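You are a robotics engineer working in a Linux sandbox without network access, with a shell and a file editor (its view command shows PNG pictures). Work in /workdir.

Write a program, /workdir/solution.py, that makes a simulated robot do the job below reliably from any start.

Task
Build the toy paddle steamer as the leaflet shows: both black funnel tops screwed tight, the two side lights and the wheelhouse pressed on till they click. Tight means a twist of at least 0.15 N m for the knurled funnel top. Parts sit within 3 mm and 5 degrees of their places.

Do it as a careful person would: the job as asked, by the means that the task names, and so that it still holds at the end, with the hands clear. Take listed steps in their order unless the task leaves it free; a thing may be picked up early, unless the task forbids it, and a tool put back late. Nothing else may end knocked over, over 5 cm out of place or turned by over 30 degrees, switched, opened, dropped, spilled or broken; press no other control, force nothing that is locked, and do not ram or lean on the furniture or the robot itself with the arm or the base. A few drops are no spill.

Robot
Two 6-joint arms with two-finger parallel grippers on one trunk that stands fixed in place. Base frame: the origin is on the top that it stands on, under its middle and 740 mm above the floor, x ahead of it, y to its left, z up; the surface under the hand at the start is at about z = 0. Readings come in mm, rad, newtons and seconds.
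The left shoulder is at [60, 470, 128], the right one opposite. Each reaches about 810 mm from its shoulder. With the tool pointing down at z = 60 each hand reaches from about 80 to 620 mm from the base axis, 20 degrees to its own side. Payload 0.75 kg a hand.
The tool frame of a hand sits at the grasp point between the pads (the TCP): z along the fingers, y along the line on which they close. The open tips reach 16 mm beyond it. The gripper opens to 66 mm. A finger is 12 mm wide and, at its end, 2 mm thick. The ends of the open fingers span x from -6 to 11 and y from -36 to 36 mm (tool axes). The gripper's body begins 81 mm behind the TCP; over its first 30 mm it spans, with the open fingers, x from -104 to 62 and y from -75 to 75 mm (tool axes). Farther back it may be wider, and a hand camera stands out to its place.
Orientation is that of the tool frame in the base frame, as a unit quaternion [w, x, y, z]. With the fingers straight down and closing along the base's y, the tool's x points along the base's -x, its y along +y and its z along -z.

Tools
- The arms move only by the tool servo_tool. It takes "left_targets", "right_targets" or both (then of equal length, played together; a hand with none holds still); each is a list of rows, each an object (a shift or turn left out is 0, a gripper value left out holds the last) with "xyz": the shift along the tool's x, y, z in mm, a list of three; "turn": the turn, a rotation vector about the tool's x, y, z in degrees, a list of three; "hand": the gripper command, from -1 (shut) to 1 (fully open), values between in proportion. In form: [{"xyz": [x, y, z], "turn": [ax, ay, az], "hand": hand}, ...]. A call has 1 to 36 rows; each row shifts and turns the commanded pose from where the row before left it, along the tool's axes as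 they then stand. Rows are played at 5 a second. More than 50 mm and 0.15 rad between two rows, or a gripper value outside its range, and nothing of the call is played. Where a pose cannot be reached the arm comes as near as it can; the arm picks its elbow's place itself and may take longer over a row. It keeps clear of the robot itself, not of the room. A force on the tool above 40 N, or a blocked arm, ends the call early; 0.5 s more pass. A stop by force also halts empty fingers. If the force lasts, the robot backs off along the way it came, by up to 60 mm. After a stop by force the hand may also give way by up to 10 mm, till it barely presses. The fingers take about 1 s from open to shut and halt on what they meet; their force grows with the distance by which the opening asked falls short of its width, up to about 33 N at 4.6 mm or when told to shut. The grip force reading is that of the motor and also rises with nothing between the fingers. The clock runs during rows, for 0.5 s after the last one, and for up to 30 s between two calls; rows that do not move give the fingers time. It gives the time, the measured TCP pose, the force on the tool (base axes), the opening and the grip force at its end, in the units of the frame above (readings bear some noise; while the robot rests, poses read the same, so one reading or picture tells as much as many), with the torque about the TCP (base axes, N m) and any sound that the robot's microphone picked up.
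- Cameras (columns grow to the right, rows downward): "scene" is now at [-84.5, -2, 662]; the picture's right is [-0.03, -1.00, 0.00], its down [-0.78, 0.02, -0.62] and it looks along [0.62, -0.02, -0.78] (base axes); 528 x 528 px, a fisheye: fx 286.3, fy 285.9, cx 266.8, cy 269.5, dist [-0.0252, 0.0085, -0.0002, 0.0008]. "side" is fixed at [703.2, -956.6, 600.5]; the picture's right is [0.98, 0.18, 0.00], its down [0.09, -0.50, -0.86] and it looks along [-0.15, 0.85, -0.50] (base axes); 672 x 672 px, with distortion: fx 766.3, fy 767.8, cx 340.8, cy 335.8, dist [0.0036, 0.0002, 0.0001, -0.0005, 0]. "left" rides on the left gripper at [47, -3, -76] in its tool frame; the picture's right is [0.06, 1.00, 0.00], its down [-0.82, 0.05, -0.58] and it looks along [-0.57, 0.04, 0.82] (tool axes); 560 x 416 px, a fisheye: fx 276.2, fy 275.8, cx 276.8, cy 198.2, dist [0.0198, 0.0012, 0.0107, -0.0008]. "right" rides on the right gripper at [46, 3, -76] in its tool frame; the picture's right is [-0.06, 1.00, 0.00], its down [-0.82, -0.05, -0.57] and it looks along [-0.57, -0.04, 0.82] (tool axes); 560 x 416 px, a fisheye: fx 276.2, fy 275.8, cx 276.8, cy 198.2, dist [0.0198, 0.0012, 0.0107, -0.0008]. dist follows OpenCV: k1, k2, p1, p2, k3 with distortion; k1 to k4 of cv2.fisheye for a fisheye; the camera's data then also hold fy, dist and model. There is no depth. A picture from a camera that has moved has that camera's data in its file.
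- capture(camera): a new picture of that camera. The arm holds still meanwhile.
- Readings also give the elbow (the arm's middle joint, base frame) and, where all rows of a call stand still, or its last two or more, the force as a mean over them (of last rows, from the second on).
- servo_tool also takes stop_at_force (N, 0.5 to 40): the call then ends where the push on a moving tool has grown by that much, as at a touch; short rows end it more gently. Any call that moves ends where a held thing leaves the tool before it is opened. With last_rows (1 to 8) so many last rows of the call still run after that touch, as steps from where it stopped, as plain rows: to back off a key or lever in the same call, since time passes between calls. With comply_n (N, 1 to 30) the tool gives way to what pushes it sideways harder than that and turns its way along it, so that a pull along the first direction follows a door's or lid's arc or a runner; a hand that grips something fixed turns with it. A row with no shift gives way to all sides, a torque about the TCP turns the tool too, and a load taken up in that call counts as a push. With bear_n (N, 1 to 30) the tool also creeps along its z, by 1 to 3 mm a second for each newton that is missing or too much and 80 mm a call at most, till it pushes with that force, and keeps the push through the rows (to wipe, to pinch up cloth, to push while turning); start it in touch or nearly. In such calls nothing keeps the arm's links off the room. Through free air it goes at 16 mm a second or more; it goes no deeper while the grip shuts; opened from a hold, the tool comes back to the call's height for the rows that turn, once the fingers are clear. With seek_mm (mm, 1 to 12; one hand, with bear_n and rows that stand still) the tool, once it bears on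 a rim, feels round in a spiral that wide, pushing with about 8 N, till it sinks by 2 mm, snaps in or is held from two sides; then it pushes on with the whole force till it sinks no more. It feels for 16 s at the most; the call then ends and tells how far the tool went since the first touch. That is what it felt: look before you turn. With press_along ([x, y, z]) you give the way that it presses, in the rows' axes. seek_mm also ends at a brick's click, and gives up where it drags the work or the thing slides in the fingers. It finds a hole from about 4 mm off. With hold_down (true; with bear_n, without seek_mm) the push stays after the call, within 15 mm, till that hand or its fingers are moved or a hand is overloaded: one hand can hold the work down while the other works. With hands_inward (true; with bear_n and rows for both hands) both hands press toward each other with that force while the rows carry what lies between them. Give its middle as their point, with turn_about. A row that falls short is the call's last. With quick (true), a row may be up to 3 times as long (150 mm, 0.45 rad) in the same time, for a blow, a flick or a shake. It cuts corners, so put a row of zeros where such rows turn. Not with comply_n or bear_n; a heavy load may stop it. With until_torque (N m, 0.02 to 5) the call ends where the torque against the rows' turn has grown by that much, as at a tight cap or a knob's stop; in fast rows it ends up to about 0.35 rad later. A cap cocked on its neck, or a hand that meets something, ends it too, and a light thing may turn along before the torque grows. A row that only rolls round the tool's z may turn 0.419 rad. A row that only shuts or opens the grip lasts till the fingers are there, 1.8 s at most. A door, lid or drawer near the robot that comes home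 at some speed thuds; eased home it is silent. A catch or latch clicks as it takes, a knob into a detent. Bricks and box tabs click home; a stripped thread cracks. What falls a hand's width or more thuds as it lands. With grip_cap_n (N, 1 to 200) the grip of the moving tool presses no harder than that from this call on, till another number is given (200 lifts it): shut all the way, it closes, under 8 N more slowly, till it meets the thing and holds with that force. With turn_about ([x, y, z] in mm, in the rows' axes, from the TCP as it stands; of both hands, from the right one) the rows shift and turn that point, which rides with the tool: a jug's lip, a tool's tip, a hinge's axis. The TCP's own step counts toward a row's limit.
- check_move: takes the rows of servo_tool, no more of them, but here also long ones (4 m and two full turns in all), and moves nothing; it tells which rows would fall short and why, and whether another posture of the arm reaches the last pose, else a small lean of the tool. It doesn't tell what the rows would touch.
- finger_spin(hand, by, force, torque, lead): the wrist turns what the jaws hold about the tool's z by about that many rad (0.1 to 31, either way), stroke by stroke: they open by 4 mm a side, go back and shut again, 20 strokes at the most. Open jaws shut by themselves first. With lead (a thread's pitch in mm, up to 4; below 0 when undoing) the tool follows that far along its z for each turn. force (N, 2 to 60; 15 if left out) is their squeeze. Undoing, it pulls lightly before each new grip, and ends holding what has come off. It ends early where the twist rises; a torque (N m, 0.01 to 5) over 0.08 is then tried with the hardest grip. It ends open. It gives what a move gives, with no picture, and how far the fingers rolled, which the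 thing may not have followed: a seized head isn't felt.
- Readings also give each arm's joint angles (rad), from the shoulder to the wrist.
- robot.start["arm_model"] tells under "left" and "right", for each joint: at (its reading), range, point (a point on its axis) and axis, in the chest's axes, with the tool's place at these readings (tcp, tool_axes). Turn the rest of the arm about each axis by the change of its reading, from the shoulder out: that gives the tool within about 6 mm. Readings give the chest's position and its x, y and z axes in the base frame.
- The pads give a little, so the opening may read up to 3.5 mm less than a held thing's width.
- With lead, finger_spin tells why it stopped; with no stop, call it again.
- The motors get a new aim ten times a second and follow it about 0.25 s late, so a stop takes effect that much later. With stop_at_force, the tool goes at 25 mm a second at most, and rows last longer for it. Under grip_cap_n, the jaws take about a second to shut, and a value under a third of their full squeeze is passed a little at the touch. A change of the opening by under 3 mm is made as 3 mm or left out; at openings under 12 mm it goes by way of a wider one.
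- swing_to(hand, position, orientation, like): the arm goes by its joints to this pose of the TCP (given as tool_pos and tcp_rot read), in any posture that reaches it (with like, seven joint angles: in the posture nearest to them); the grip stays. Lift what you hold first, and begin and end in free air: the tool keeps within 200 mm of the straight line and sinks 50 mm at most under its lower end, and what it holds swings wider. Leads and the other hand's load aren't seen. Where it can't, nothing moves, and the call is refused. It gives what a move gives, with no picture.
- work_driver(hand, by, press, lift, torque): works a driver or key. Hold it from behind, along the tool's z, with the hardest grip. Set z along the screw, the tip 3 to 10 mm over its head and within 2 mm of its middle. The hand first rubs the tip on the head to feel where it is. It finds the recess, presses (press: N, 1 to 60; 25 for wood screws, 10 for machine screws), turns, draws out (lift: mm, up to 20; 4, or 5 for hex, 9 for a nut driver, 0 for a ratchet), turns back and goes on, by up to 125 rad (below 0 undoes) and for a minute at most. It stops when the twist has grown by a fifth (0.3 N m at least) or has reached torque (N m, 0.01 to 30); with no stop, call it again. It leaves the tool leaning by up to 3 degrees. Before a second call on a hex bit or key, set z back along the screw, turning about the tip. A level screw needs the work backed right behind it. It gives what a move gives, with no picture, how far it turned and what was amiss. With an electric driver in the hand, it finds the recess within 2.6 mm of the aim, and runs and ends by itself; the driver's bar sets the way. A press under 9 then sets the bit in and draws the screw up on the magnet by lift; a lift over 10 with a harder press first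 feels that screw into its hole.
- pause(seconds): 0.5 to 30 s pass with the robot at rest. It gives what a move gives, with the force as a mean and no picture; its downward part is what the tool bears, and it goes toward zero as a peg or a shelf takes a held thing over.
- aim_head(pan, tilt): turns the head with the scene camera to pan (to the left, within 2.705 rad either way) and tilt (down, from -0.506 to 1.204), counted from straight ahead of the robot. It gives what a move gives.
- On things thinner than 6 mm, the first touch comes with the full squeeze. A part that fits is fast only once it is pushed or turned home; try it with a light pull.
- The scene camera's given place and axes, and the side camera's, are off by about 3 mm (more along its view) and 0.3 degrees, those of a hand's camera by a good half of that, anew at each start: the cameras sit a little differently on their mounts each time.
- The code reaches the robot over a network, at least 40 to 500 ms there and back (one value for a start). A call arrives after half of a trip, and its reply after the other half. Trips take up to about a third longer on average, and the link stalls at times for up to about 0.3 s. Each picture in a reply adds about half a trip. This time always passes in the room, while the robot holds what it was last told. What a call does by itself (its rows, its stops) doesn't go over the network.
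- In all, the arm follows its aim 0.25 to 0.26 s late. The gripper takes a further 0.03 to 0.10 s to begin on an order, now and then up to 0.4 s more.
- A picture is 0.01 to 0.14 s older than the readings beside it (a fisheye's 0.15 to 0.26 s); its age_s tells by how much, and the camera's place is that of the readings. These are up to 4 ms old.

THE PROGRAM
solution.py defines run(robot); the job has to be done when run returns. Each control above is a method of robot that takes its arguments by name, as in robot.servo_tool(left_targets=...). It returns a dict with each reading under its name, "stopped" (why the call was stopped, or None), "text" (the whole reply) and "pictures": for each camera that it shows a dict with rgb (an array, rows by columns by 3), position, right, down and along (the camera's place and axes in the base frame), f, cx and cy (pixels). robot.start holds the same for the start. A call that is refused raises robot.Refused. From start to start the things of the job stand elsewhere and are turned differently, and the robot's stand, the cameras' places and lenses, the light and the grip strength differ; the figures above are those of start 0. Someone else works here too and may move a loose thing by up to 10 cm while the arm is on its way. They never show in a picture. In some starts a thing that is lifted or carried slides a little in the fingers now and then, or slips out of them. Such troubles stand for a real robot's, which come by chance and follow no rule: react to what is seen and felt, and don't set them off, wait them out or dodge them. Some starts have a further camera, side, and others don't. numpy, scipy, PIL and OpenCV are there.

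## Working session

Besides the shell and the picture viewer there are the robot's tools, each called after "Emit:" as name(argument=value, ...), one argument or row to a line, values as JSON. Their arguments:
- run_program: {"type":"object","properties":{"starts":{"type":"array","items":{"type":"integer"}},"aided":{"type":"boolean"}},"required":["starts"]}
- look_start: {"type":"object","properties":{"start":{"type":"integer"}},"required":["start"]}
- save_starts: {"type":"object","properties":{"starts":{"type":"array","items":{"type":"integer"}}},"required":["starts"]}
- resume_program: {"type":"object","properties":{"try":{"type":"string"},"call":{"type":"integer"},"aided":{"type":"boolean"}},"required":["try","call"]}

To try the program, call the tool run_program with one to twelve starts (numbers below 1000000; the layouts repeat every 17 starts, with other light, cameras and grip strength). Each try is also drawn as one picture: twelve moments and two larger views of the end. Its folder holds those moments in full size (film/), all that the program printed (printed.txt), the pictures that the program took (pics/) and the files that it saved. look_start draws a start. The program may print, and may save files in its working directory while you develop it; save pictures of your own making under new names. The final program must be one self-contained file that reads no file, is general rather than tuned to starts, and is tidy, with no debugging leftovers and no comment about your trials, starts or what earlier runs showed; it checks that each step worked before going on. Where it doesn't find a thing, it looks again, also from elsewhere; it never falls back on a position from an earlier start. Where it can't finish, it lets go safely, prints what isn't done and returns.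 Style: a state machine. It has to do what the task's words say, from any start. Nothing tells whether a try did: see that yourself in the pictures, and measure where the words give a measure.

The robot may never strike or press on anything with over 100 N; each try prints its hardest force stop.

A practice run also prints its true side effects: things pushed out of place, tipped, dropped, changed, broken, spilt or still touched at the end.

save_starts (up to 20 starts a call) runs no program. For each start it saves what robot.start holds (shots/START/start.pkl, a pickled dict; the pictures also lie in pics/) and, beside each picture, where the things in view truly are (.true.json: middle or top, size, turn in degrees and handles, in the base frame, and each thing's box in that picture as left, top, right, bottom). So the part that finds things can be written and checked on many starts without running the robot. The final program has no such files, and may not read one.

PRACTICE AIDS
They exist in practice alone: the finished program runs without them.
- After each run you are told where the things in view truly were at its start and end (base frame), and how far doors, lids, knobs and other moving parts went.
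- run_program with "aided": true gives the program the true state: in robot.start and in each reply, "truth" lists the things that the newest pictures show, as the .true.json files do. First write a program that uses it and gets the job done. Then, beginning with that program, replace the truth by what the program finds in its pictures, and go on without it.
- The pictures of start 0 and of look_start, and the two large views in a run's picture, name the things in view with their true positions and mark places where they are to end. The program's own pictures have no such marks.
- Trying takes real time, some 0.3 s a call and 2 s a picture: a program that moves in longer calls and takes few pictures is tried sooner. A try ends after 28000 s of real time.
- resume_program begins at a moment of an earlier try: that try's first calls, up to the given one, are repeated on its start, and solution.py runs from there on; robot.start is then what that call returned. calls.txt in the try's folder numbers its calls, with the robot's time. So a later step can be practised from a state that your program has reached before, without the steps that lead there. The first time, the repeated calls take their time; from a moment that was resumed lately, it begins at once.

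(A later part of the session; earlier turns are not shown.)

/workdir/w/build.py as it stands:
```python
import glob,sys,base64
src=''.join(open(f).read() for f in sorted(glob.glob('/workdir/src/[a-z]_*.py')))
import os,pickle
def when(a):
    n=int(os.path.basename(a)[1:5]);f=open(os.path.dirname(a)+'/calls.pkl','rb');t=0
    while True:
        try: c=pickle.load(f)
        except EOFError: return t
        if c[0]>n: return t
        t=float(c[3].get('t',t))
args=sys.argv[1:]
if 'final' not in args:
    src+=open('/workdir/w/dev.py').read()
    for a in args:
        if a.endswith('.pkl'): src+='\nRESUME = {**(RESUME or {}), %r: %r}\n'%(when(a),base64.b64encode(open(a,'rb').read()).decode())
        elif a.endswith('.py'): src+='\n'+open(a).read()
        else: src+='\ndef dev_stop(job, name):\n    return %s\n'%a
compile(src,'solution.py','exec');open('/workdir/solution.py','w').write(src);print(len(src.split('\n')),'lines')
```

```bash
cd /workdir; cat src/m_job.py
```

```text
# ---------------------------------------------------------------------------
# The job: a state machine whose states are methods, each returning the next
# ---------------------------------------------------------------------------

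HEAD_AIMS = [(0, 0.85), (0.45, 0.8), (-0.45, 0.8), (0, 1.1)]
MOST_TRIES, MOST_TOWS, MOST_STROKES, MOST_LOOKS, MOST_SETBACKS, MOST_LENIENCE = 10, 4, 9, 40, 40, 0.12
PITCH, STROKE, AXLE = 2.0, 2.6, np.array([0, 0, 10.0])
PRESSES = (6, 11, 16, 20, 24, 28, 31)
PECKS = [(0, 0), (0, 0), (1.5, 0), (-1.5, 0), (0, 1.5), (0, -1.5)]


class Job:
    def __init__(self, robot):
        self.robot = robot
        self.world = World(robot.start)
        self.planner = Planner(self.world)
        self.drives = {arm: Drive(robot, self.world, arm) for arm in self.world.arms}
        self.todo = list(STEPS)
        self.tries = self.tows = self.strokes = self.setbacks = 0
        self.carry = self.course = self.lifted_from = self.fit = None
        self.fast = False
        self.eyes = []

    def run(self, state):
        while state:
            try:
                state = state()
            except Setback:
                state = self.recover

    @property
    def step(self):
        return self.todo[0]

    @property
    def part(self):
        return self.world.things[self.step.part]

    @property
    def arm(self):
        return self.carry.arm

    @property
    def drive(self):
        return self.drives[self.arm]

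    # Moving and looking

    def go(self, arm, goal, opening=None):
        """Takes an arm to a posture, after parking the other one."""
        if goal is not PARKED:
            self.park(self.world.other(arm))
        path = self.planner.path(arm, goal, max(arm.width, opening or 0))
        if path is None:
            raise NoPath("no free path")
        self.drives[arm].travel(path, opening)

    def park(self, arm):
        if norm(arm.q - PARKED) > 0.2:
            self.go(arm, PARKED)

    def go_to(self, arm, T, opening=None):
        self.go(arm, arm.angles(T), opening)

    def look(self, arm):
        self.drives[arm].call("pause", seconds=0.5)
        view = self.world.view(arm.name, self.robot.capture(camera=arm.name)["pictures"][arm.name])
        view.take_stock(arm)
        return view

    def look_at(self, point, distance):
        """Looks at a point with an empty hand, from somewhere else than the last times."""
        arm, T = self.planner.viewpoint(point, distance, self.eyes)
        if arm is None:
            return None
        self.eyes.append((T @ arm.camera.local)[:3, 3])
        try:
            self.go_to(arm, T, FULL_OPENING)
        except Setback:
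            return None
        return self.look(arm)

    def look_around(self):
        """Parks the arms, and looks from the head for the hull and the furniture."""
        world = self.world
        wanted = [thing for thing in world.things.values() if thing.kind in FURNITURE + (HULL,)]
        for arm in world.arms:
            self.park(arm)
        drive = self.drives[world.arms[0]]
        for pan, tilt in HEAD_AIMS:
            drive.call("aim_head", pan=pan, tilt=tilt)
            drive.call("pause", seconds=0.5)
            view = world.view("scene", self.robot.capture(camera="scene")["pictures"]["scene"])
            view.follow_all(wanted)
            world.hull.found = view.saw(world.hull)
            view.discover(wanted)
            if not world.hull.found and world.hull.pose()[:3, 3].any():
                view.hunt(world.hull)
            if all(thing.found for thing in wanted):
                break

    def search(self, wanted):
        """Looks over the table, nearest first to where the things should be, till they are all found."""
        world = self.world
        x, y = grid(np.arange(230, 680, 110), np.arange(-680, 681, 170))
        spots = np.c_[x, y, np.full(len(x), 10.0)]
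        spots = spots[gaps([thing.placed() for thing in world.known() if thing.kind in (EASEL, BIN)], spots, 0) > 15]
        visited, looks = np.zeros((0, 3)), dict.fromkeys(wanted, 0)
        while len(visited) < MOST_LOOKS and not all(thing.found for thing in wanted):
            thing = min(wanted, key=lambda thing: (thing.found, looks[thing] // 4))
            thing.lenience = min(thing.lenience + 0.015, MOST_LENIENCE)
            looks[thing] += 1
            likely = world.likely_place(thing)
            choices = np.vstack([likely, spots])
            visits = (np.linalg.norm(choices[:, None] - visited, axis=2) < 50).sum(1)
            visited = np.vstack([visited, choices[(np.linalg.norm(choices - likely, axis=1) + 90 * visits ** 2).argmin()]])
            self.look_at(visited[-1], 170 + 0.8 * thing.kind.shape.radius)

    # States

    def survey(self):
        """Lifts the hands aside, and finds everything on the table."""
        for arm, drive in self.drives.items():
            path = densely([arm.q, arm.q + 0.3 * LIFT, PARKED + 0.15 * LIFT, PARKED], 45)[1:]
            drive.travel(np.minimum(path, HIGHEST), FULL_OPENING)
            drive.fix_aim()
        self.look_around()
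        if not self.world.things["easel"].found:
            return self.finish
        self.search([thing for thing in self.world.things.values() if thing.kind not in FURNITURE])
        return self.choose

    def choose(self):
        """Takes up the leaflet's next step, moving the hull first if it lies badly."""
        world = self.world
        if not self.todo or self.tries >= MOST_TRIES:
            return self.finish
        self.tries += 1
        self.planner.restless = np.clip(self.tries - 3, 0, 3)
        self.part.lenience = min(0.04 * (self.tries - 1), MOST_LENIENCE)
        if not world.hull.found:
            self.look_around()
        self.search([world.hull, self.part])
        if not (world.hull.found and self.part.found):
            return self.finish
        if self.tows < MOST_TOWS:
            self.carry, self.course = Harbour(world).plan(self.planner, self.todo)
            if self.carry:
                return self.tow
        return self.inspect

    def tow(self):
        """Carries the hull along its course."""
        arm, drive, hull = self.arm, self.drive, self.world.hull
        self.tows, self.tries = self.tows + 1, self.tries - 1
        self.grasp()
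        hold = inverse(arm.tool.pose()) @ hull.pose()
        hull.put(arm.tool, hold, sigmas(1, 0.01))
        tools, height = self.course @ inverse(hold), self.course[0, 2, 3]
        try:
            drive.slide(raised(arm.tool.pose(), height), 4)
            drive.settle(tools[0], 2, tries=2)
            drive.travel(densely([arm.q, *arm.angles(tools[1:])], 14)[1:])
            drive.settle(raised(tools[-1], min(height, 30) - height), 2, tries=2 * (height > 30))
            drive.settle(raised(tools[-1], 6 - height), 2, tries=2)
        finally:
            lowered = raised(arm.tool.pose(), -2 - hull.pose()[2, 3])
            hull.put(None, station_poses(station(hull.pose())), sigmas((6, 6, 0.3), (0.003, 0.003, 0.1)))
            drive.slide(lowered, 3, free=False)
        self.let_go()
        self.look(arm)
        return self.choose

    def inspect(self):
        """Has a good look at the part, and plans how to carry it."""
        part = self.part
        view = self.look_at(apply(part.pose(), part.kind.shape.centre), 120 + 0.7 * part.kind.shape.radius)
        if view and part.found:
            view.reconsider(part)
        if not (view and view.saw(part)):
            part.found = part.found and self.tries % 3 != 0
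            return self.choose
        self.carry = self.planner.carry(self.step)
        if self.carry:
            return self.take
        seatable = any(self.planner.seat_costs(arm, self.step).min() < BRUSHING_COST for arm in self.world.arms)
        return self.rake if seatable and part.parent is None and part.kind is not MAST and self.tries % 2 == 0 else self.choose

    def rake(self):
        """Sweeps a part that no grip can get at out into the open, with the tips of the shut fingers."""
        part = self.part
        arm, start, end = self.planner.raking(part)
        if arm is None:
            return self.choose
        drive, before = self.drives[arm], part.pose()
        self.go_to(arm, raised(start, 35), FULL_OPENING)
        missed = self.look(arm).missed(part)
        shift = (part.pose() - before)[:3, 3]
        if missed or norm(shift) > 12:
            return self.choose
        start, end = pose(shift) @ start, pose(shift) @ end
        drive.fingers(0)
        drive.settle(raised(start, 8), 1.2)
        drive.slide(raised(start, -3), 3, free=False)
        drive.slide(raised(end, -3), 4, free=False)
        swept = pose(RAKE * unit((end - start)[:3, 3])) @ part.pose()
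        part.put(None, swept, resting_sigmas(part.kind, swept, 10))
        drive.slide(raised(arm.tool.pose(), 35), 5, free=False)
        return self.choose

    def grasp(self):
        """Closes the hand on the thing to be carried, if it is still where it was."""
        arm, drive, carry, thing = self.arm, self.drive, self.carry, self.carry.thing
        planned = thing.pose() @ carry.grip
        self.go_to(arm, backed(planned, thing.kind.hover), FULL_OPENING)
        missed = self.look(arm).missed(thing)
        twist = difference(thing.pose() @ carry.grip, planned)
        if missed or norm(twist[:3]) > 12 or norm(twist[3:]) > 0.2:
            raise Setback("the thing is not where it was")
        target = thing.pose() @ carry.grip
        drive.slide(backed(target, 18), opening=opened(carry.width, SPARE_TO_TAKE))
        drive.settle(backed(target, 18), 1.5)
        drive.slide(target, 5)
        drive.settle(target, 0.9, tries=4)
        if drive.miss(target, TIP) > 3.5:
            raise Setback("the hand does not get to the thing")
        drive.fingers(0)
        if abs(arm.width + 1.5 - carry.width) > 4.5:
            raise Setback("the fingers did not close on the thing")

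    def take(self):
        """Picks the part up."""
        arm, part = self.arm, self.part
        rise, tray = self.planner.rise(part), self.world.tray_wall_under(part)
        self.grasp()
        if part.rides_on(self.world.hull):
            return self.wind_back
        hold = inverse(arm.tool.pose()) @ part.pose()
        pinch = apply(hold @ self.carry.grip, TIP)
        part.put(arm.tool, pose((0, -pinch[1], 0)) @ hold, sigmas((1, 0.4, 1), 0.025))
        arm.held = part
        self.lifted_from = arm.tool.pose()
        self.drive.slide(raised(self.lifted_from, rise))
        view = self.check_hold(1)
        if tray and view.left_its_place(tray):
            return self.put_back
        return self.insert if self.carry.stop is None else self.set_down

    def put_back(self):
        """Leaves a part that is stuck fast on its tray where it was; without it the boat cannot be built."""
        print("The", self.step.part, "is stuck on its tray.")
        self.drive.slide(raised(self.lifted_from, -2), 3, free=False)
        self.part.put(None, self.part.pose(), sigmas(2, 0.03))
        self.let_go()
        return self.finish

    def bring(self, goals, rise, care=0):
        """Carries the held part to hang over one of its goals, and returns that goal's pose and tilt."""
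        arm = self.arm
        for goal, tilt in self.planner.placings(arm, goals, rise, care):
            with suppress(NoPath):
                self.go_to(arm, raised(goal @ tilt, rise) @ inverse(arm.held.local))
                return goal, tilt
        raise Setback("the part cannot be placed with this grip")

    def check_hold(self, doubt):
        """Looks at the held part, which may have slid down or swung round in the fingers."""
        arm, part = self.arm, self.arm.held
        if arm.width < self.carry.width - 6:
            raise Setback("the part has left the fingers")
        part.loosen(doubt * sigmas((0.3, 0.1, 0.3), (0.005, 0.03, 0.005)))
        part.loosen(doubt * sigmas((0, 0, 0.6), (0, 0, 0.07 * (part.kind is MAST))), arm.tool.pose()[:3, :3].T)
        return self.look(arm)

    def let_go(self):
        arm = self.arm
        self.drive.fingers(opened(arm.width + 1.5, SPARE_TO_LEAVE))
        arm.held = None
        self.drive.slide(backed(arm.tool.pose(), self.carry.thing.kind.hover), 7)

    def set_down(self):
        """Sets the part down on the table, to take it again with a better grip."""
        arm, part = self.arm, self.part
        stops = [(stop, 2 * RESTAGING_COST) for stop in self.planner.stops(part)]
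        stops += [(self.carry.stop, 0)] * (self.carry.stop is not None)
        goal, tilt = self.bring([(stop, tilt, cost + extra) for stop, cost in stops
                                 for tilt, extra in part.kind.landings(stop)], 25)
        self.check_hold(1)
        tool = goal @ tilt @ inverse(part.local)
        self.drive.slide(raised(tool, 5))
        self.drive.settle(raised(tool, 5), 1.5, tries=2)
        self.drive.slide(raised(tool, -1.5), 3, free=False)
        part.put(None, goal, resting_sigmas(part.kind, goal, 3))
        self.let_go()
        self.look(arm)
        return self.choose

    def insert(self):
        """Lowers the part to its seat; where it lands on a rim, it is lifted and tried a little to one side."""
        drive, step = self.drive, self.step
        seat = self.world.seat(step)
        goals = [(raised(seat, drop), UPRIGHT, drop / 8) for drop in sorted({0, step.drop / 2, step.drop})]
        goal, _ = self.bring(goals, step.slide + 14, step.care)
        drop = goal[2, 3] - seat[2, 3]
        self.fit = inverse(seat) @ raised(goal, -drop)
        end = step.slide - 3 if step.fastening else drop
        rim, drive.heard, self.fast = step.slide, "", False
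        for number, peck in enumerate(PECKS):
            self.line_up(rim, peck, 0.3 if number else 1)
            if self.lower(rim, end):
                return {PRESSED: self.press, SCREWED: self.start_thread}.get(step.fastening, self.release)
            rim = min(self.height(), step.slide)
            drive.slide(raised(self.arm.tool.pose(), rim + 6 - self.height()), free=False)
        raise Setback("the part does not go in")

    def tool_at(self, height):
        """The tool's pose with the held part so far above its seat."""
        return raised(self.world.seat(self.step) @ self.fit, height) @ inverse(self.part.local)

    def height(self):
        return self.part.pose()[2, 3] - self.world.seat(self.step)[2, 3]

    def find_boat(self):
        """Swings a large part aside for a look at the boat that it hides."""
        over = self.tool_at(self.step.slide + 14)
        self.drive.slide(over)
        self.drive.slide(self.planner.peek(self.arm, over), 12)
        seen = self.look(self.arm).saw_boat()
        self.drive.slide(over, 12)
        return seen

    def line_up(self, rim, peck, doubt):
        """Looks and corrects, till the part hangs just over the rim that it has to pass.

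        A peck shifts it along the line of sight, where the camera tells least, and across it.
        """
        drive, hidden = self.drive, self.part.kind.large
        seen = hidden and (rim < self.step.slide - 6 or self.find_boat())
        for _ in range(4):
            seen = self.check_hold(doubt).saw_boat() or hidden and seen
            foot, doubt = self.part.local[:3, 3], 0.3
            if not seen or drive.miss(self.tool_at(self.height()), foot) > 25:
                raise Setback("the boat is not where it was")
            if drive.miss(self.tool_at(rim + 6), foot) < 2.5:
                break
            drive.settle(self.tool_at(max(rim + 6, self.height() - 15)), 1.5, foot, 2)
            drive.settle(self.tool_at(rim + 6), 1.5, foot, 3)
        sight = heading((self.part.pose() - self.arm.camera.pose())[:3, 3])
        target = pose(apply(turn(2, sight), (*peck, 0))) @ self.tool_at(rim + 2.5)
        drive.slide(target)
        drive.settle(target, 0.5, foot)
        if drive.miss(target, foot) > 3:
            raise Setback("the hand does not get to the seat")

    def lower(self, rim, end):
        """Follows the part down to a height; False if it sticks on the way."""
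        drive = self.drive
        home = end + np.clip((self.step.slide - end) / 3, 1.5, 3)
        wanted = max(rim - 5, end - 1.5)
        drive.slide(raised(self.arm.tool.pose(), wanted - self.height()), 3, free=False)
        while True:
            if self.height() > max(wanted + 3, end + 1.5):
                drive.push(self.part.pose()[:3, 3], 5)
            if self.height() > max(wanted + 3, home) and not self.coax():
                return False
            if self.height() < home:
                return True
            wanted = max(end - 1.5, self.height() - np.clip(10 * drive.give(), 6, 20))
            drive.slide(self.tool_at(wanted), 5, free=False)

    def coax(self):
        """Rubs the part about on the rim that it bears on, till it sinks."""
        stuck = self.height()
        for aside in (0, 5, -5, -5, 5):
            self.drive.rub(self.part.pose()[:3, 3], aside)
            if self.height() < stuck - 1.5:
                return True
        return False

    def bear_down(self):
        """Leans on the part, harder and harder, till it clicks or the hand slides past it."""
        drive, part = self.drive, self.part
        home = raised(self.arm.tool.pose(), -self.height())
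        with suppress(Setback):
            for force in PRESSES:
                off = (self.arm.tool.pose() - home)[:3, 3]
                if drive.clicked() or norm(off[:2]) > 5 or off[2] < -2.5:
                    break
                drive.push(part.pose()[:3, 3], force)
        drive.push(part.pose()[:3, 3], 1)
        self.fast = drive.clicked()

    def press(self):
        """Presses the held part on till it clicks."""
        self.bear_down()
        return self.release

    def thumb(self):
        """Presses a part that stands on its peg without having clicked, with the tips of the shut fingers."""
        arm, drive, part = self.arm, self.drive, self.part
        if self.look(arm).saw(part) and norm((part.pose() - self.world.seat(self.step))[:3, 3]) < 7:
            axes = arm.tool.pose()[:3, :3]
            nail = TIP - (4 * np.clip(10 * axes[2, 0], -1, 1), 0, 0)
            tool = pose(apply(part.pose(), part.kind.shape.high * UP), axes) @ pose(-nail)
            drive.fingers(0)
            drive.slide(raised(tool, 8))
            drive.settle(raised(tool, 5), 0.8, nail)
            drive.slide(raised(tool, -2), 3, free=False)
            self.bear_down()
            drive.slide(backed(arm.tool.pose(), 25), 7)
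        return self.verify

    def start_thread(self):
        """Gives the top its first turn; from then on it is a part of the boat."""
        arm, drive, part = self.arm, self.drive, self.part
        drive.push(part.pose()[:3, 3], 5)
        drive.roll(np.clip(STROKE - arm.q[5], 0.1, 1))
        part.put(self.world.hull, raised(self.step.seat, self.height()), sigmas((0.3, 0.3, 1), 0.003))
        arm.held = None
        return self.wind_back

    def wind_back(self):
        """Opens the fingers, rolls back, and takes the top lightly about its middle."""
        arm, drive, part, hull = self.arm, self.drive, self.part, self.world.hull
        self.strokes += 1
        if self.strokes % MOST_STROKES == 0:
            raise Setback("the top does not get tight")
        drive.push(part.pose()[:3, 3], 0)
        drive.fingers(opened(self.carry.width, SPARE_TO_TAKE))
        drive.roll(-STROKE - 0.1 - arm.q[5])
        drive.roll(0.1)
        hull.loosen(sigmas((1.5, 1.5, 0), (0, 0, 0.02)))
        part.loosen(sigmas((0, 0, 0.7), 0))
        view = self.look(arm)
        target = pose(part.pose()[:3, 3] + 16 * UP) @ turn(2, heading(-arm.tool.pose()[:3, 0])) @ DOWN
        if not (view.saw(part) or view.saw_boat()) or drive.miss(target, AXLE) > 6:
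            raise Setback("the top is not between the fingers")
        drive.settle(target, 0.7, AXLE, 4)
        drive.fingers(0, LIGHT_GRIP)
        return self.screw

    def screw(self):
        """Turns the top down by one stroke, in short pieces near its seat, where the light grip slips."""
        arm, drive, part = self.arm, self.drive, self.part
        drive.push(part.pose()[:3, 3], 3)
        while arm.q[5] < STROKE - 0.2:
            angle = np.clip(min(2 * np.pi * (self.height() - 1.2) / PITCH, STROKE - arm.q[5]), 0.25, 1.3)
            if abs(arm.width + 1 - self.carry.width) > 3:
                raise Setback("the fingers are not on the top")
            if drive.roll(angle) > SNUG_TWIST:
                return self.tighten
            part.local = raised(part.local, -PITCH * angle / (2 * np.pi))
        return self.wind_back

    def tighten(self):
        """Grips the top hard, leans on it so that the boat stays put, and turns it till the twist is enough."""
        drive = self.drive
        drive.fingers(0)
        drive.push(self.part.pose()[:3, 3], 10)
        for _ in range(12):
            twist = drive.roll(0.025)
            if twist > TIGHT_TWIST:
                break
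        if twist < TIGHT_TWIST:
            return self.wind_back
        drive.push(self.part.pose()[:3, 3], 0)
        if self.height() > 2.5:
            raise Setback("the top binds above its seat")
        self.fast = True
        return self.release

    def release(self):
        """Lets go of the part at its seat."""
        step = self.step
        self.part.put(self.world.things[step.base], step.seat @ self.fit,
                      sigmas(0.3, 0.003) if self.fast else sigmas((1, 1, 3), (0.025, 0.025, 0.06)))
        self.world.hull.loosen(sigmas((2, 2, 0), (0, 0, 0.02)))
        self.let_go()
        return self.thumb if step.fastening and not self.fast else self.verify

    def verify(self):
        """Looks whether the part sits right; if it does not, it counts as a loose thing again."""
        world, part, step = self.world, self.part, self.step
        view = self.look(self.arm)
        for _ in range(3):
            shown = view and view.saw(part) and view.saw_boat(part)
            if self.fast if step.fastening else shown and world.seated(step):
                part.put(part.parent, step.seat @ self.fit, sigmas((0.4, 0.4, 0.3), 0.004))
                self.todo.pop(0)
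                self.tries = self.tows = self.strokes = 0
                self.eyes = []
                return self.choose
            part.loosen(sigmas((1, 1, 3), 0.03))
            view = self.look_at(apply(part.pose(), part.kind.shape.centre), 110 + 0.5 * part.kind.shape.radius)
        part.put(None, part.pose(), sigmas(2, 0.03))
        part.found = bool(view and view.saw(part))
        return self.choose

    def recover(self):
        """Gets the hand clear after a setback; a part that it still holds is tried again, or else set down."""
        self.setbacks += 1
        if self.setbacks > MOST_SETBACKS:
            return self.finish
        if self.carry is None:
            return self.choose
        world, arm, part = self.world, self.arm, self.arm.held
        if part and arm.width < self.carry.width - 6:
            part.put(None, part.pose(), 0)
            part.found, arm.held = False, None
        if arm.held is None:
            if arm.width < FULL_OPENING - 1:
                self.let_go()
            return self.choose
        self.tries += 1
        self.drive.slide(raised(arm.tool.pose(), self.planner.rise(part)), 5)
        if not self.look(arm).saw_boat():
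            self.look_around()
        return self.insert if self.carry.stop is None and self.tries % 3 and world.hull.found else self.set_down

    def finish(self):
        """Sets down what is still held, takes the hands away, and tells what is left undone."""
        if self.carry and self.arm.held:
            with suppress(Setback):
                self.set_down()
        for arm in self.world.arms:
            with suppress(Setback):
                self.park(arm)
        if self.todo:
            print("Not done:", ", ".join(step.part for step in self.todo))


def run(robot):
    job = Job(robot)
    job.run(job.survey)
```

```bash
cd /workdir/w; python build.py "job.setbacks >= 12 or DEV['t'] > 2400"; mkdir -p ../old; cp -r ../src ../old/src_027; cat dev.py
```

```text
2739 lines


# ======================= development layer =======================
import base64, io, os, pickle, sys, time, traceback, zlib
np.set_printoptions(precision=1, suppress=True, linewidth=220)
DEV = dict(calls=0, t=0.0, log=[], pics=0, states=0, F=dict(left=0, right=0))
def dlog(*a):
    with open("dev.txt", "a") as f:
        print("[%d %.0f]" % (DEV["calls"], DEV["t"]), *a, file=f)
def shared_objects():
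    out = {}
    for name, kind in THINGS.items():
        out["k" + name] = kind
    for n, step in enumerate(STEPS):
        out["s%d" % n] = step
    return out
class DevPickler(pickle.Pickler):
    def __init__(self, f):
        super().__init__(f); self.ids = {id(v): k for k, v in shared_objects().items()}
    def persistent_id(self, o):
        if isinstance(o, Spy): return "robot"
        return self.ids.get(id(o))
    def reducer_override(self, o):
        if isinstance(o, type) and globals().get(o.__name__) is o and o.__module__ == Job.__module__:
            return (eval, ("__import__('builtins').DEVNS[%r]" % o.__name__,))
        return NotImplemented
class DevUnpickler(pickle.Unpickler):
    def __init__(self, f, robot):
        super().__init__(f); self.robot = robot
    def persistent_load(self, k):
        return self.robot if k == "robot" else shared_objects()[k]
import builtins
builtins.DEVNS = globals()
def dump_job(job, state):
    f = io.BytesIO(); DevPickler(f).dump((job, state, DEV["calls"], DEV["pics"])); return f.getvalue()
def load_job(data, robot):
    return DevUnpickler(io.BytesIO(data), robot).load()
class Spy:
    def __init__(self, robot):
        self.robot, self.start, self.Refused = robot, robot.start, robot.Refused
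    def __getattr__(self, name):
        def call(**k):
            r = getattr(self.robot, name)(**k)
            DEV["calls"] += 1; DEV["t"] = r.get("t", DEV["t"])
            if "left_ft_force" in r: DEV["F"] = {h: np.array(r[h + "_ft_force"]) for h in ("left", "right")}
            light = {a: b for a, b in r.items() if a != "pictures"}
            if name == "capture":
                light["pictures"] = {c: {a: b for a, b in p.items() if a != "rgb"} for c, p in r["pictures"].items()}
            with open("calls.pkl", "ab") as f: pickle.dump((DEV["calls"], name, k, light), f)
            odd = [l for l in r["text"].split("\n") if any(w in l.lower() for w in ("sound", "reach", "click", "thud", "heard", "short"))]
            if r.get("stopped") or odd or name == "finger_spin": dlog("   !!", name, r.get("stopped"), odd if name != "finger_spin" else r["text"][:260].replace("\n", "|"))
            return r
        return call
def draw(view, k=2):
    im = cv2.resize((np.clip(view.picture.rgb, 0, 1)[:, :, ::-1] * 255).astype(np.uint8), None, fx=k, fy=k, interpolation=cv2.INTER_CUBIC)
    for th, f in view.fits.items():
        if not f.count: continue
        for p, dd, ww in zip(f.outline.pixels, f.misfit, f.sure):
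            cv2.circle(im, tuple(int(round(v * k + (k - 1) / 2)) for v in p), 1, (0, 0, 255) if ww == 0 else (0, 255, 0) if abs(dd) < .8 else (255, 0, 255), -1)
        p = f.outline.pixels.mean(0) * k
        cv2.putText(im, f'{th.name[:9]} {f.score:.2f}', (int(p[0]) + 8, int(p[1])), 0, .45, (0, 255, 255) if f.good else (0, 0, 255), 1, cv2.LINE_AA)
    return im
def brief(view):
    return " ".join(f'{th.name.replace(" ", "")[:7]}:{f.score:.2f}{"" if f.good else "!"}' for th, f in view.fits.items() if f.count)
def wrap_method(cls, name, after, before=None):
    old = getattr(cls, name)
    def new(self, *a, **k):
        pre = before(self, *a, **k) if before else None
        out = old(self, *a, **k)
        after(self, out, pre, *a, **k)
        return out
    new.__name__ = name
    setattr(cls, name, new)
def after_look(job, view, pre, arm):
    DEV["pics"] += 1
    cv2.imwrite("v%03d.jpg" % DEV["pics"], draw(view), [cv2.IMWRITE_JPEG_QUALITY, 88])
    now = {t.name for t in job.world.known()}
    dlog("  look v%03d" % DEV["pics"], arm.name, brief(view), *(["+%s" % sorted(now - pre)] if now - pre else []), *(["-%s" % sorted(pre - now)] if pre - now else []))
def before_look(job, arm):
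    open("w%03d.pkl" % (DEV["pics"] + 1), "wb").write(zlib.compress(dump_job(job, "look"), 1))
    return {t.name for t in job.world.known()}
wrap_method(Job, "look", after_look, before_look)
def off(drive, T):
    return apply(drive.arm.tool.pose(), TIP) - apply(T, TIP)
wrap_method(Drive, "slide", lambda d, o, p, T, *a, **k: dlog("    slide", d.arm.name[0], "by", -p, "off", off(d, T), "ang %.0f" % (1000 * norm(difference(T, d.arm.tool.pose())[3:])), "F", DEV["F"][d.arm.name], *([] if k.get("free", True) else ["touch"])), lambda d, T, *a, **k: off(d, T))
wrap_method(Drive, "travel", lambda d, o, p, path, *a, **k: dlog("    travel", d.arm.name[0], len(path), "at", d.arm.tool.pose()[:3, 3].round(), "q", (d.arm.q * 100).round().astype(int), "off", off(d, d.arm.frames(path[-1])[2]), "bias", (d.bias * 1000).round().astype(int)))
wrap_method(Drive, "push", lambda d, o, p, pt, f, *a, **k: dlog("    push", f, "moved", d.arm.tool.pose()[:3, 3] - p, "F", DEV["F"][d.arm.name]), lambda d, *a, **k: d.arm.tool.pose()[:3, 3])
wrap_method(Drive, "fix_aim", lambda d, o, p: dlog("    fix_aim"))
wrap_method(Planner, "peek", lambda s, T, p, arm, over: dlog("  peek", difference(T, over) * (1, 1, 1, 57, 57, 57)))
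wrap_method(Drive, "roll", lambda d, o, p, a: dlog("    roll %.2f -> %.2f q6 %.2f w %.1f" % (a, o, d.arm.q[5], d.arm.width), "base %.2f" % np.median(d.drags or 0), DEV["F"][d.arm.name], d.arm.tool.pose()[:3, 3]))
wrap_method(Drive, "fingers", lambda d, o, p, w, *a: dlog("    fingers", round(float(w), 1), "->", d.arm.width))
def say_carry(c):
    if c is None: return "None"
    T = c.thing.pose() @ c.grip
    return f"{c.thing.name} {c.arm.name} cost {c.cost:.1f} lean {np.degrees(np.arccos(-T[2, 2])):.0f} griptilt {np.degrees(np.arccos(np.clip(-c.grip[2, 2], -1, 1))):.0f} w {c.width} at {T[:3, 3].round()} stop {None if c.stop is None else (c.stop[:3, 3].round(), c.stop[:3, 2].round(1))}"
wrap_method(Planner, "carry", lambda s, c, p, step: dlog("  plan", say_carry(c), "%.1fs" % (time.process_time() - p)), lambda *a: time.process_time())
def stations(course):
    return None if course is None else (len(course), [np.r_[T[:2, 3], np.degrees(heading(T[:3, 0]))].round() for T in course[[0, -1]]])
def ends(c): return None if c is None else (len(c), [(v * (1, 1, 57.3)).round() for v in c[[0, -1]]])
wrap_method(Harbour, "course", lambda s, c, p, steps, h: c[0] < s.costs(s.now[None], steps)[0] and dlog("  course", h, ends(c[1]), "cost %.1f now %.1f" % (c[0], s.costs(s.now[None], steps)[0]), "%.1fs" % (time.process_time() - p)), lambda *a: time.process_time())
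wrap_method(Harbour, "towing", lambda s, c, p, *a: dlog("  towing", say_carry(c[0]), ends(c[1])))
wrap_method(View, "reconsider", lambda s, c, p, th: c and dlog("  FLIPPED", th.name))
def seat_errors(job):
    out = []
    for step in STEPS:
        th = job.world.things[step.part]
        if th.rides_on(job.world.hull):
            seat = job.world.seat(step)
            out.append((step.part, job.world.hull.pose()[:3, :3].T @ (th.pose()[:3, 3] - seat[:3, 3]), round(float(np.degrees(between(th.pose()[:3, 2], seat[:3, 2]))), 1)))
    return out
def dev_run(job, state):
    began = time.time()
    while state:
        name = state.__name__
        DEV["states"] += 1
        open("s%04d_%s.pkl" % (DEV["calls"], name), "wb").write(zlib.compress(dump_job(job, name), 1))
        dlog(name.upper(), job.todo[0].part if job.todo else "", "try %.1f" % job.tries, "h %.1f" % job.height() if job.todo else "", station(job.world.hull.pose()) * (1, 1, 57.3))
        if dev_stop(job, name): break
        try:
            state = state()
        except Setback as e:
            dlog("SETBACK", e); print("setback", DEV["calls"], name, job.todo[0].part if job.todo else "", str(e)[:70])
            state = job.recover
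        pass
    dlog("END", seat_errors(job))
    print("t %.0f calls %d pics %d real %.0f left %d" % (DEV["t"], DEV["calls"], DEV["pics"], time.time() - began, len(job.todo)))
def dev_stop(job, name):
    return False
RESUME = None
def run(robot):
    spy = Spy(robot)
    try:
        if RESUME:
            job, name, DEV["calls"], DEV["pics"] = load_job(zlib.decompress(base64.b64decode(RESUME[min(RESUME, key=lambda t: abs(t - robot.start["t"]))])), spy)
            job.setbacks = 0
            for d in job.drives.values(): d.drags = getattr(d, "drags", [])
            for arm in job.world.arms:
                if arm.name + "_width" in robot.start: arm.note(robot.start)
        else:
            job, name = Job(spy), "survey"
        dev_run(job, getattr(job, name))
    except Exception:
        dlog(traceback.format_exc()); print(traceback.format_exc()[-600:])
wrap_method(Drive, "settle", lambda d, o, p, T, tol, point=TIP, *a, **k: dlog("    settled", tol, "in", DEV["calls"] - p, "off", apply(d.arm.tool.pose(), point) - apply(T, point), "ang %.0f" % (1000 * norm(difference(T, d.arm.tool.pose())[3:]))), lambda *a, **k: DEV["calls"])
wrap_method(Job, "lower", lambda j, o, p, rim, end: dlog("  lower from %.1f to %.1f" % (rim, end), o, "h %.1f" % j.height(), "xy", (j.part.pose() - j.world.seat(j.step))[:2, 3]))
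wrap_method(View, "hunt", lambda v, o, p, th: dlog("  hunt", th.name, v.saw(th), station(th.pose())))
def say_seat(w, out, pre, step):
    th, seat = w.things[step.part], w.seat(step)
    dlog("  seated", out, w.hull.pose()[:3, :3].T @ (th.pose()[:3, 3] - seat[:3, 3]), round(float(np.degrees(between(th.pose()[:3, 2], seat[:3, 2]))), 1))
wrap_method(World, "seated", say_seat)
wrap_method(Drive, "rub", lambda d, o, p, pt, a: dlog("    rub", a, "moved", apply(d.arm.tool.pose(), p) - pt, "F", DEV["F"][d.arm.name]), lambda d, pt, a: apply(inverse(d.arm.tool.pose()), pt))
wrap_method(Job, "coax", lambda j, o, p: dlog("  coax from %.1f" % p, o, "h %.1f" % j.height(), "xy", (j.part.pose() - j.world.seat(j.step))[:2, 3]), lambda j: j.height())
```

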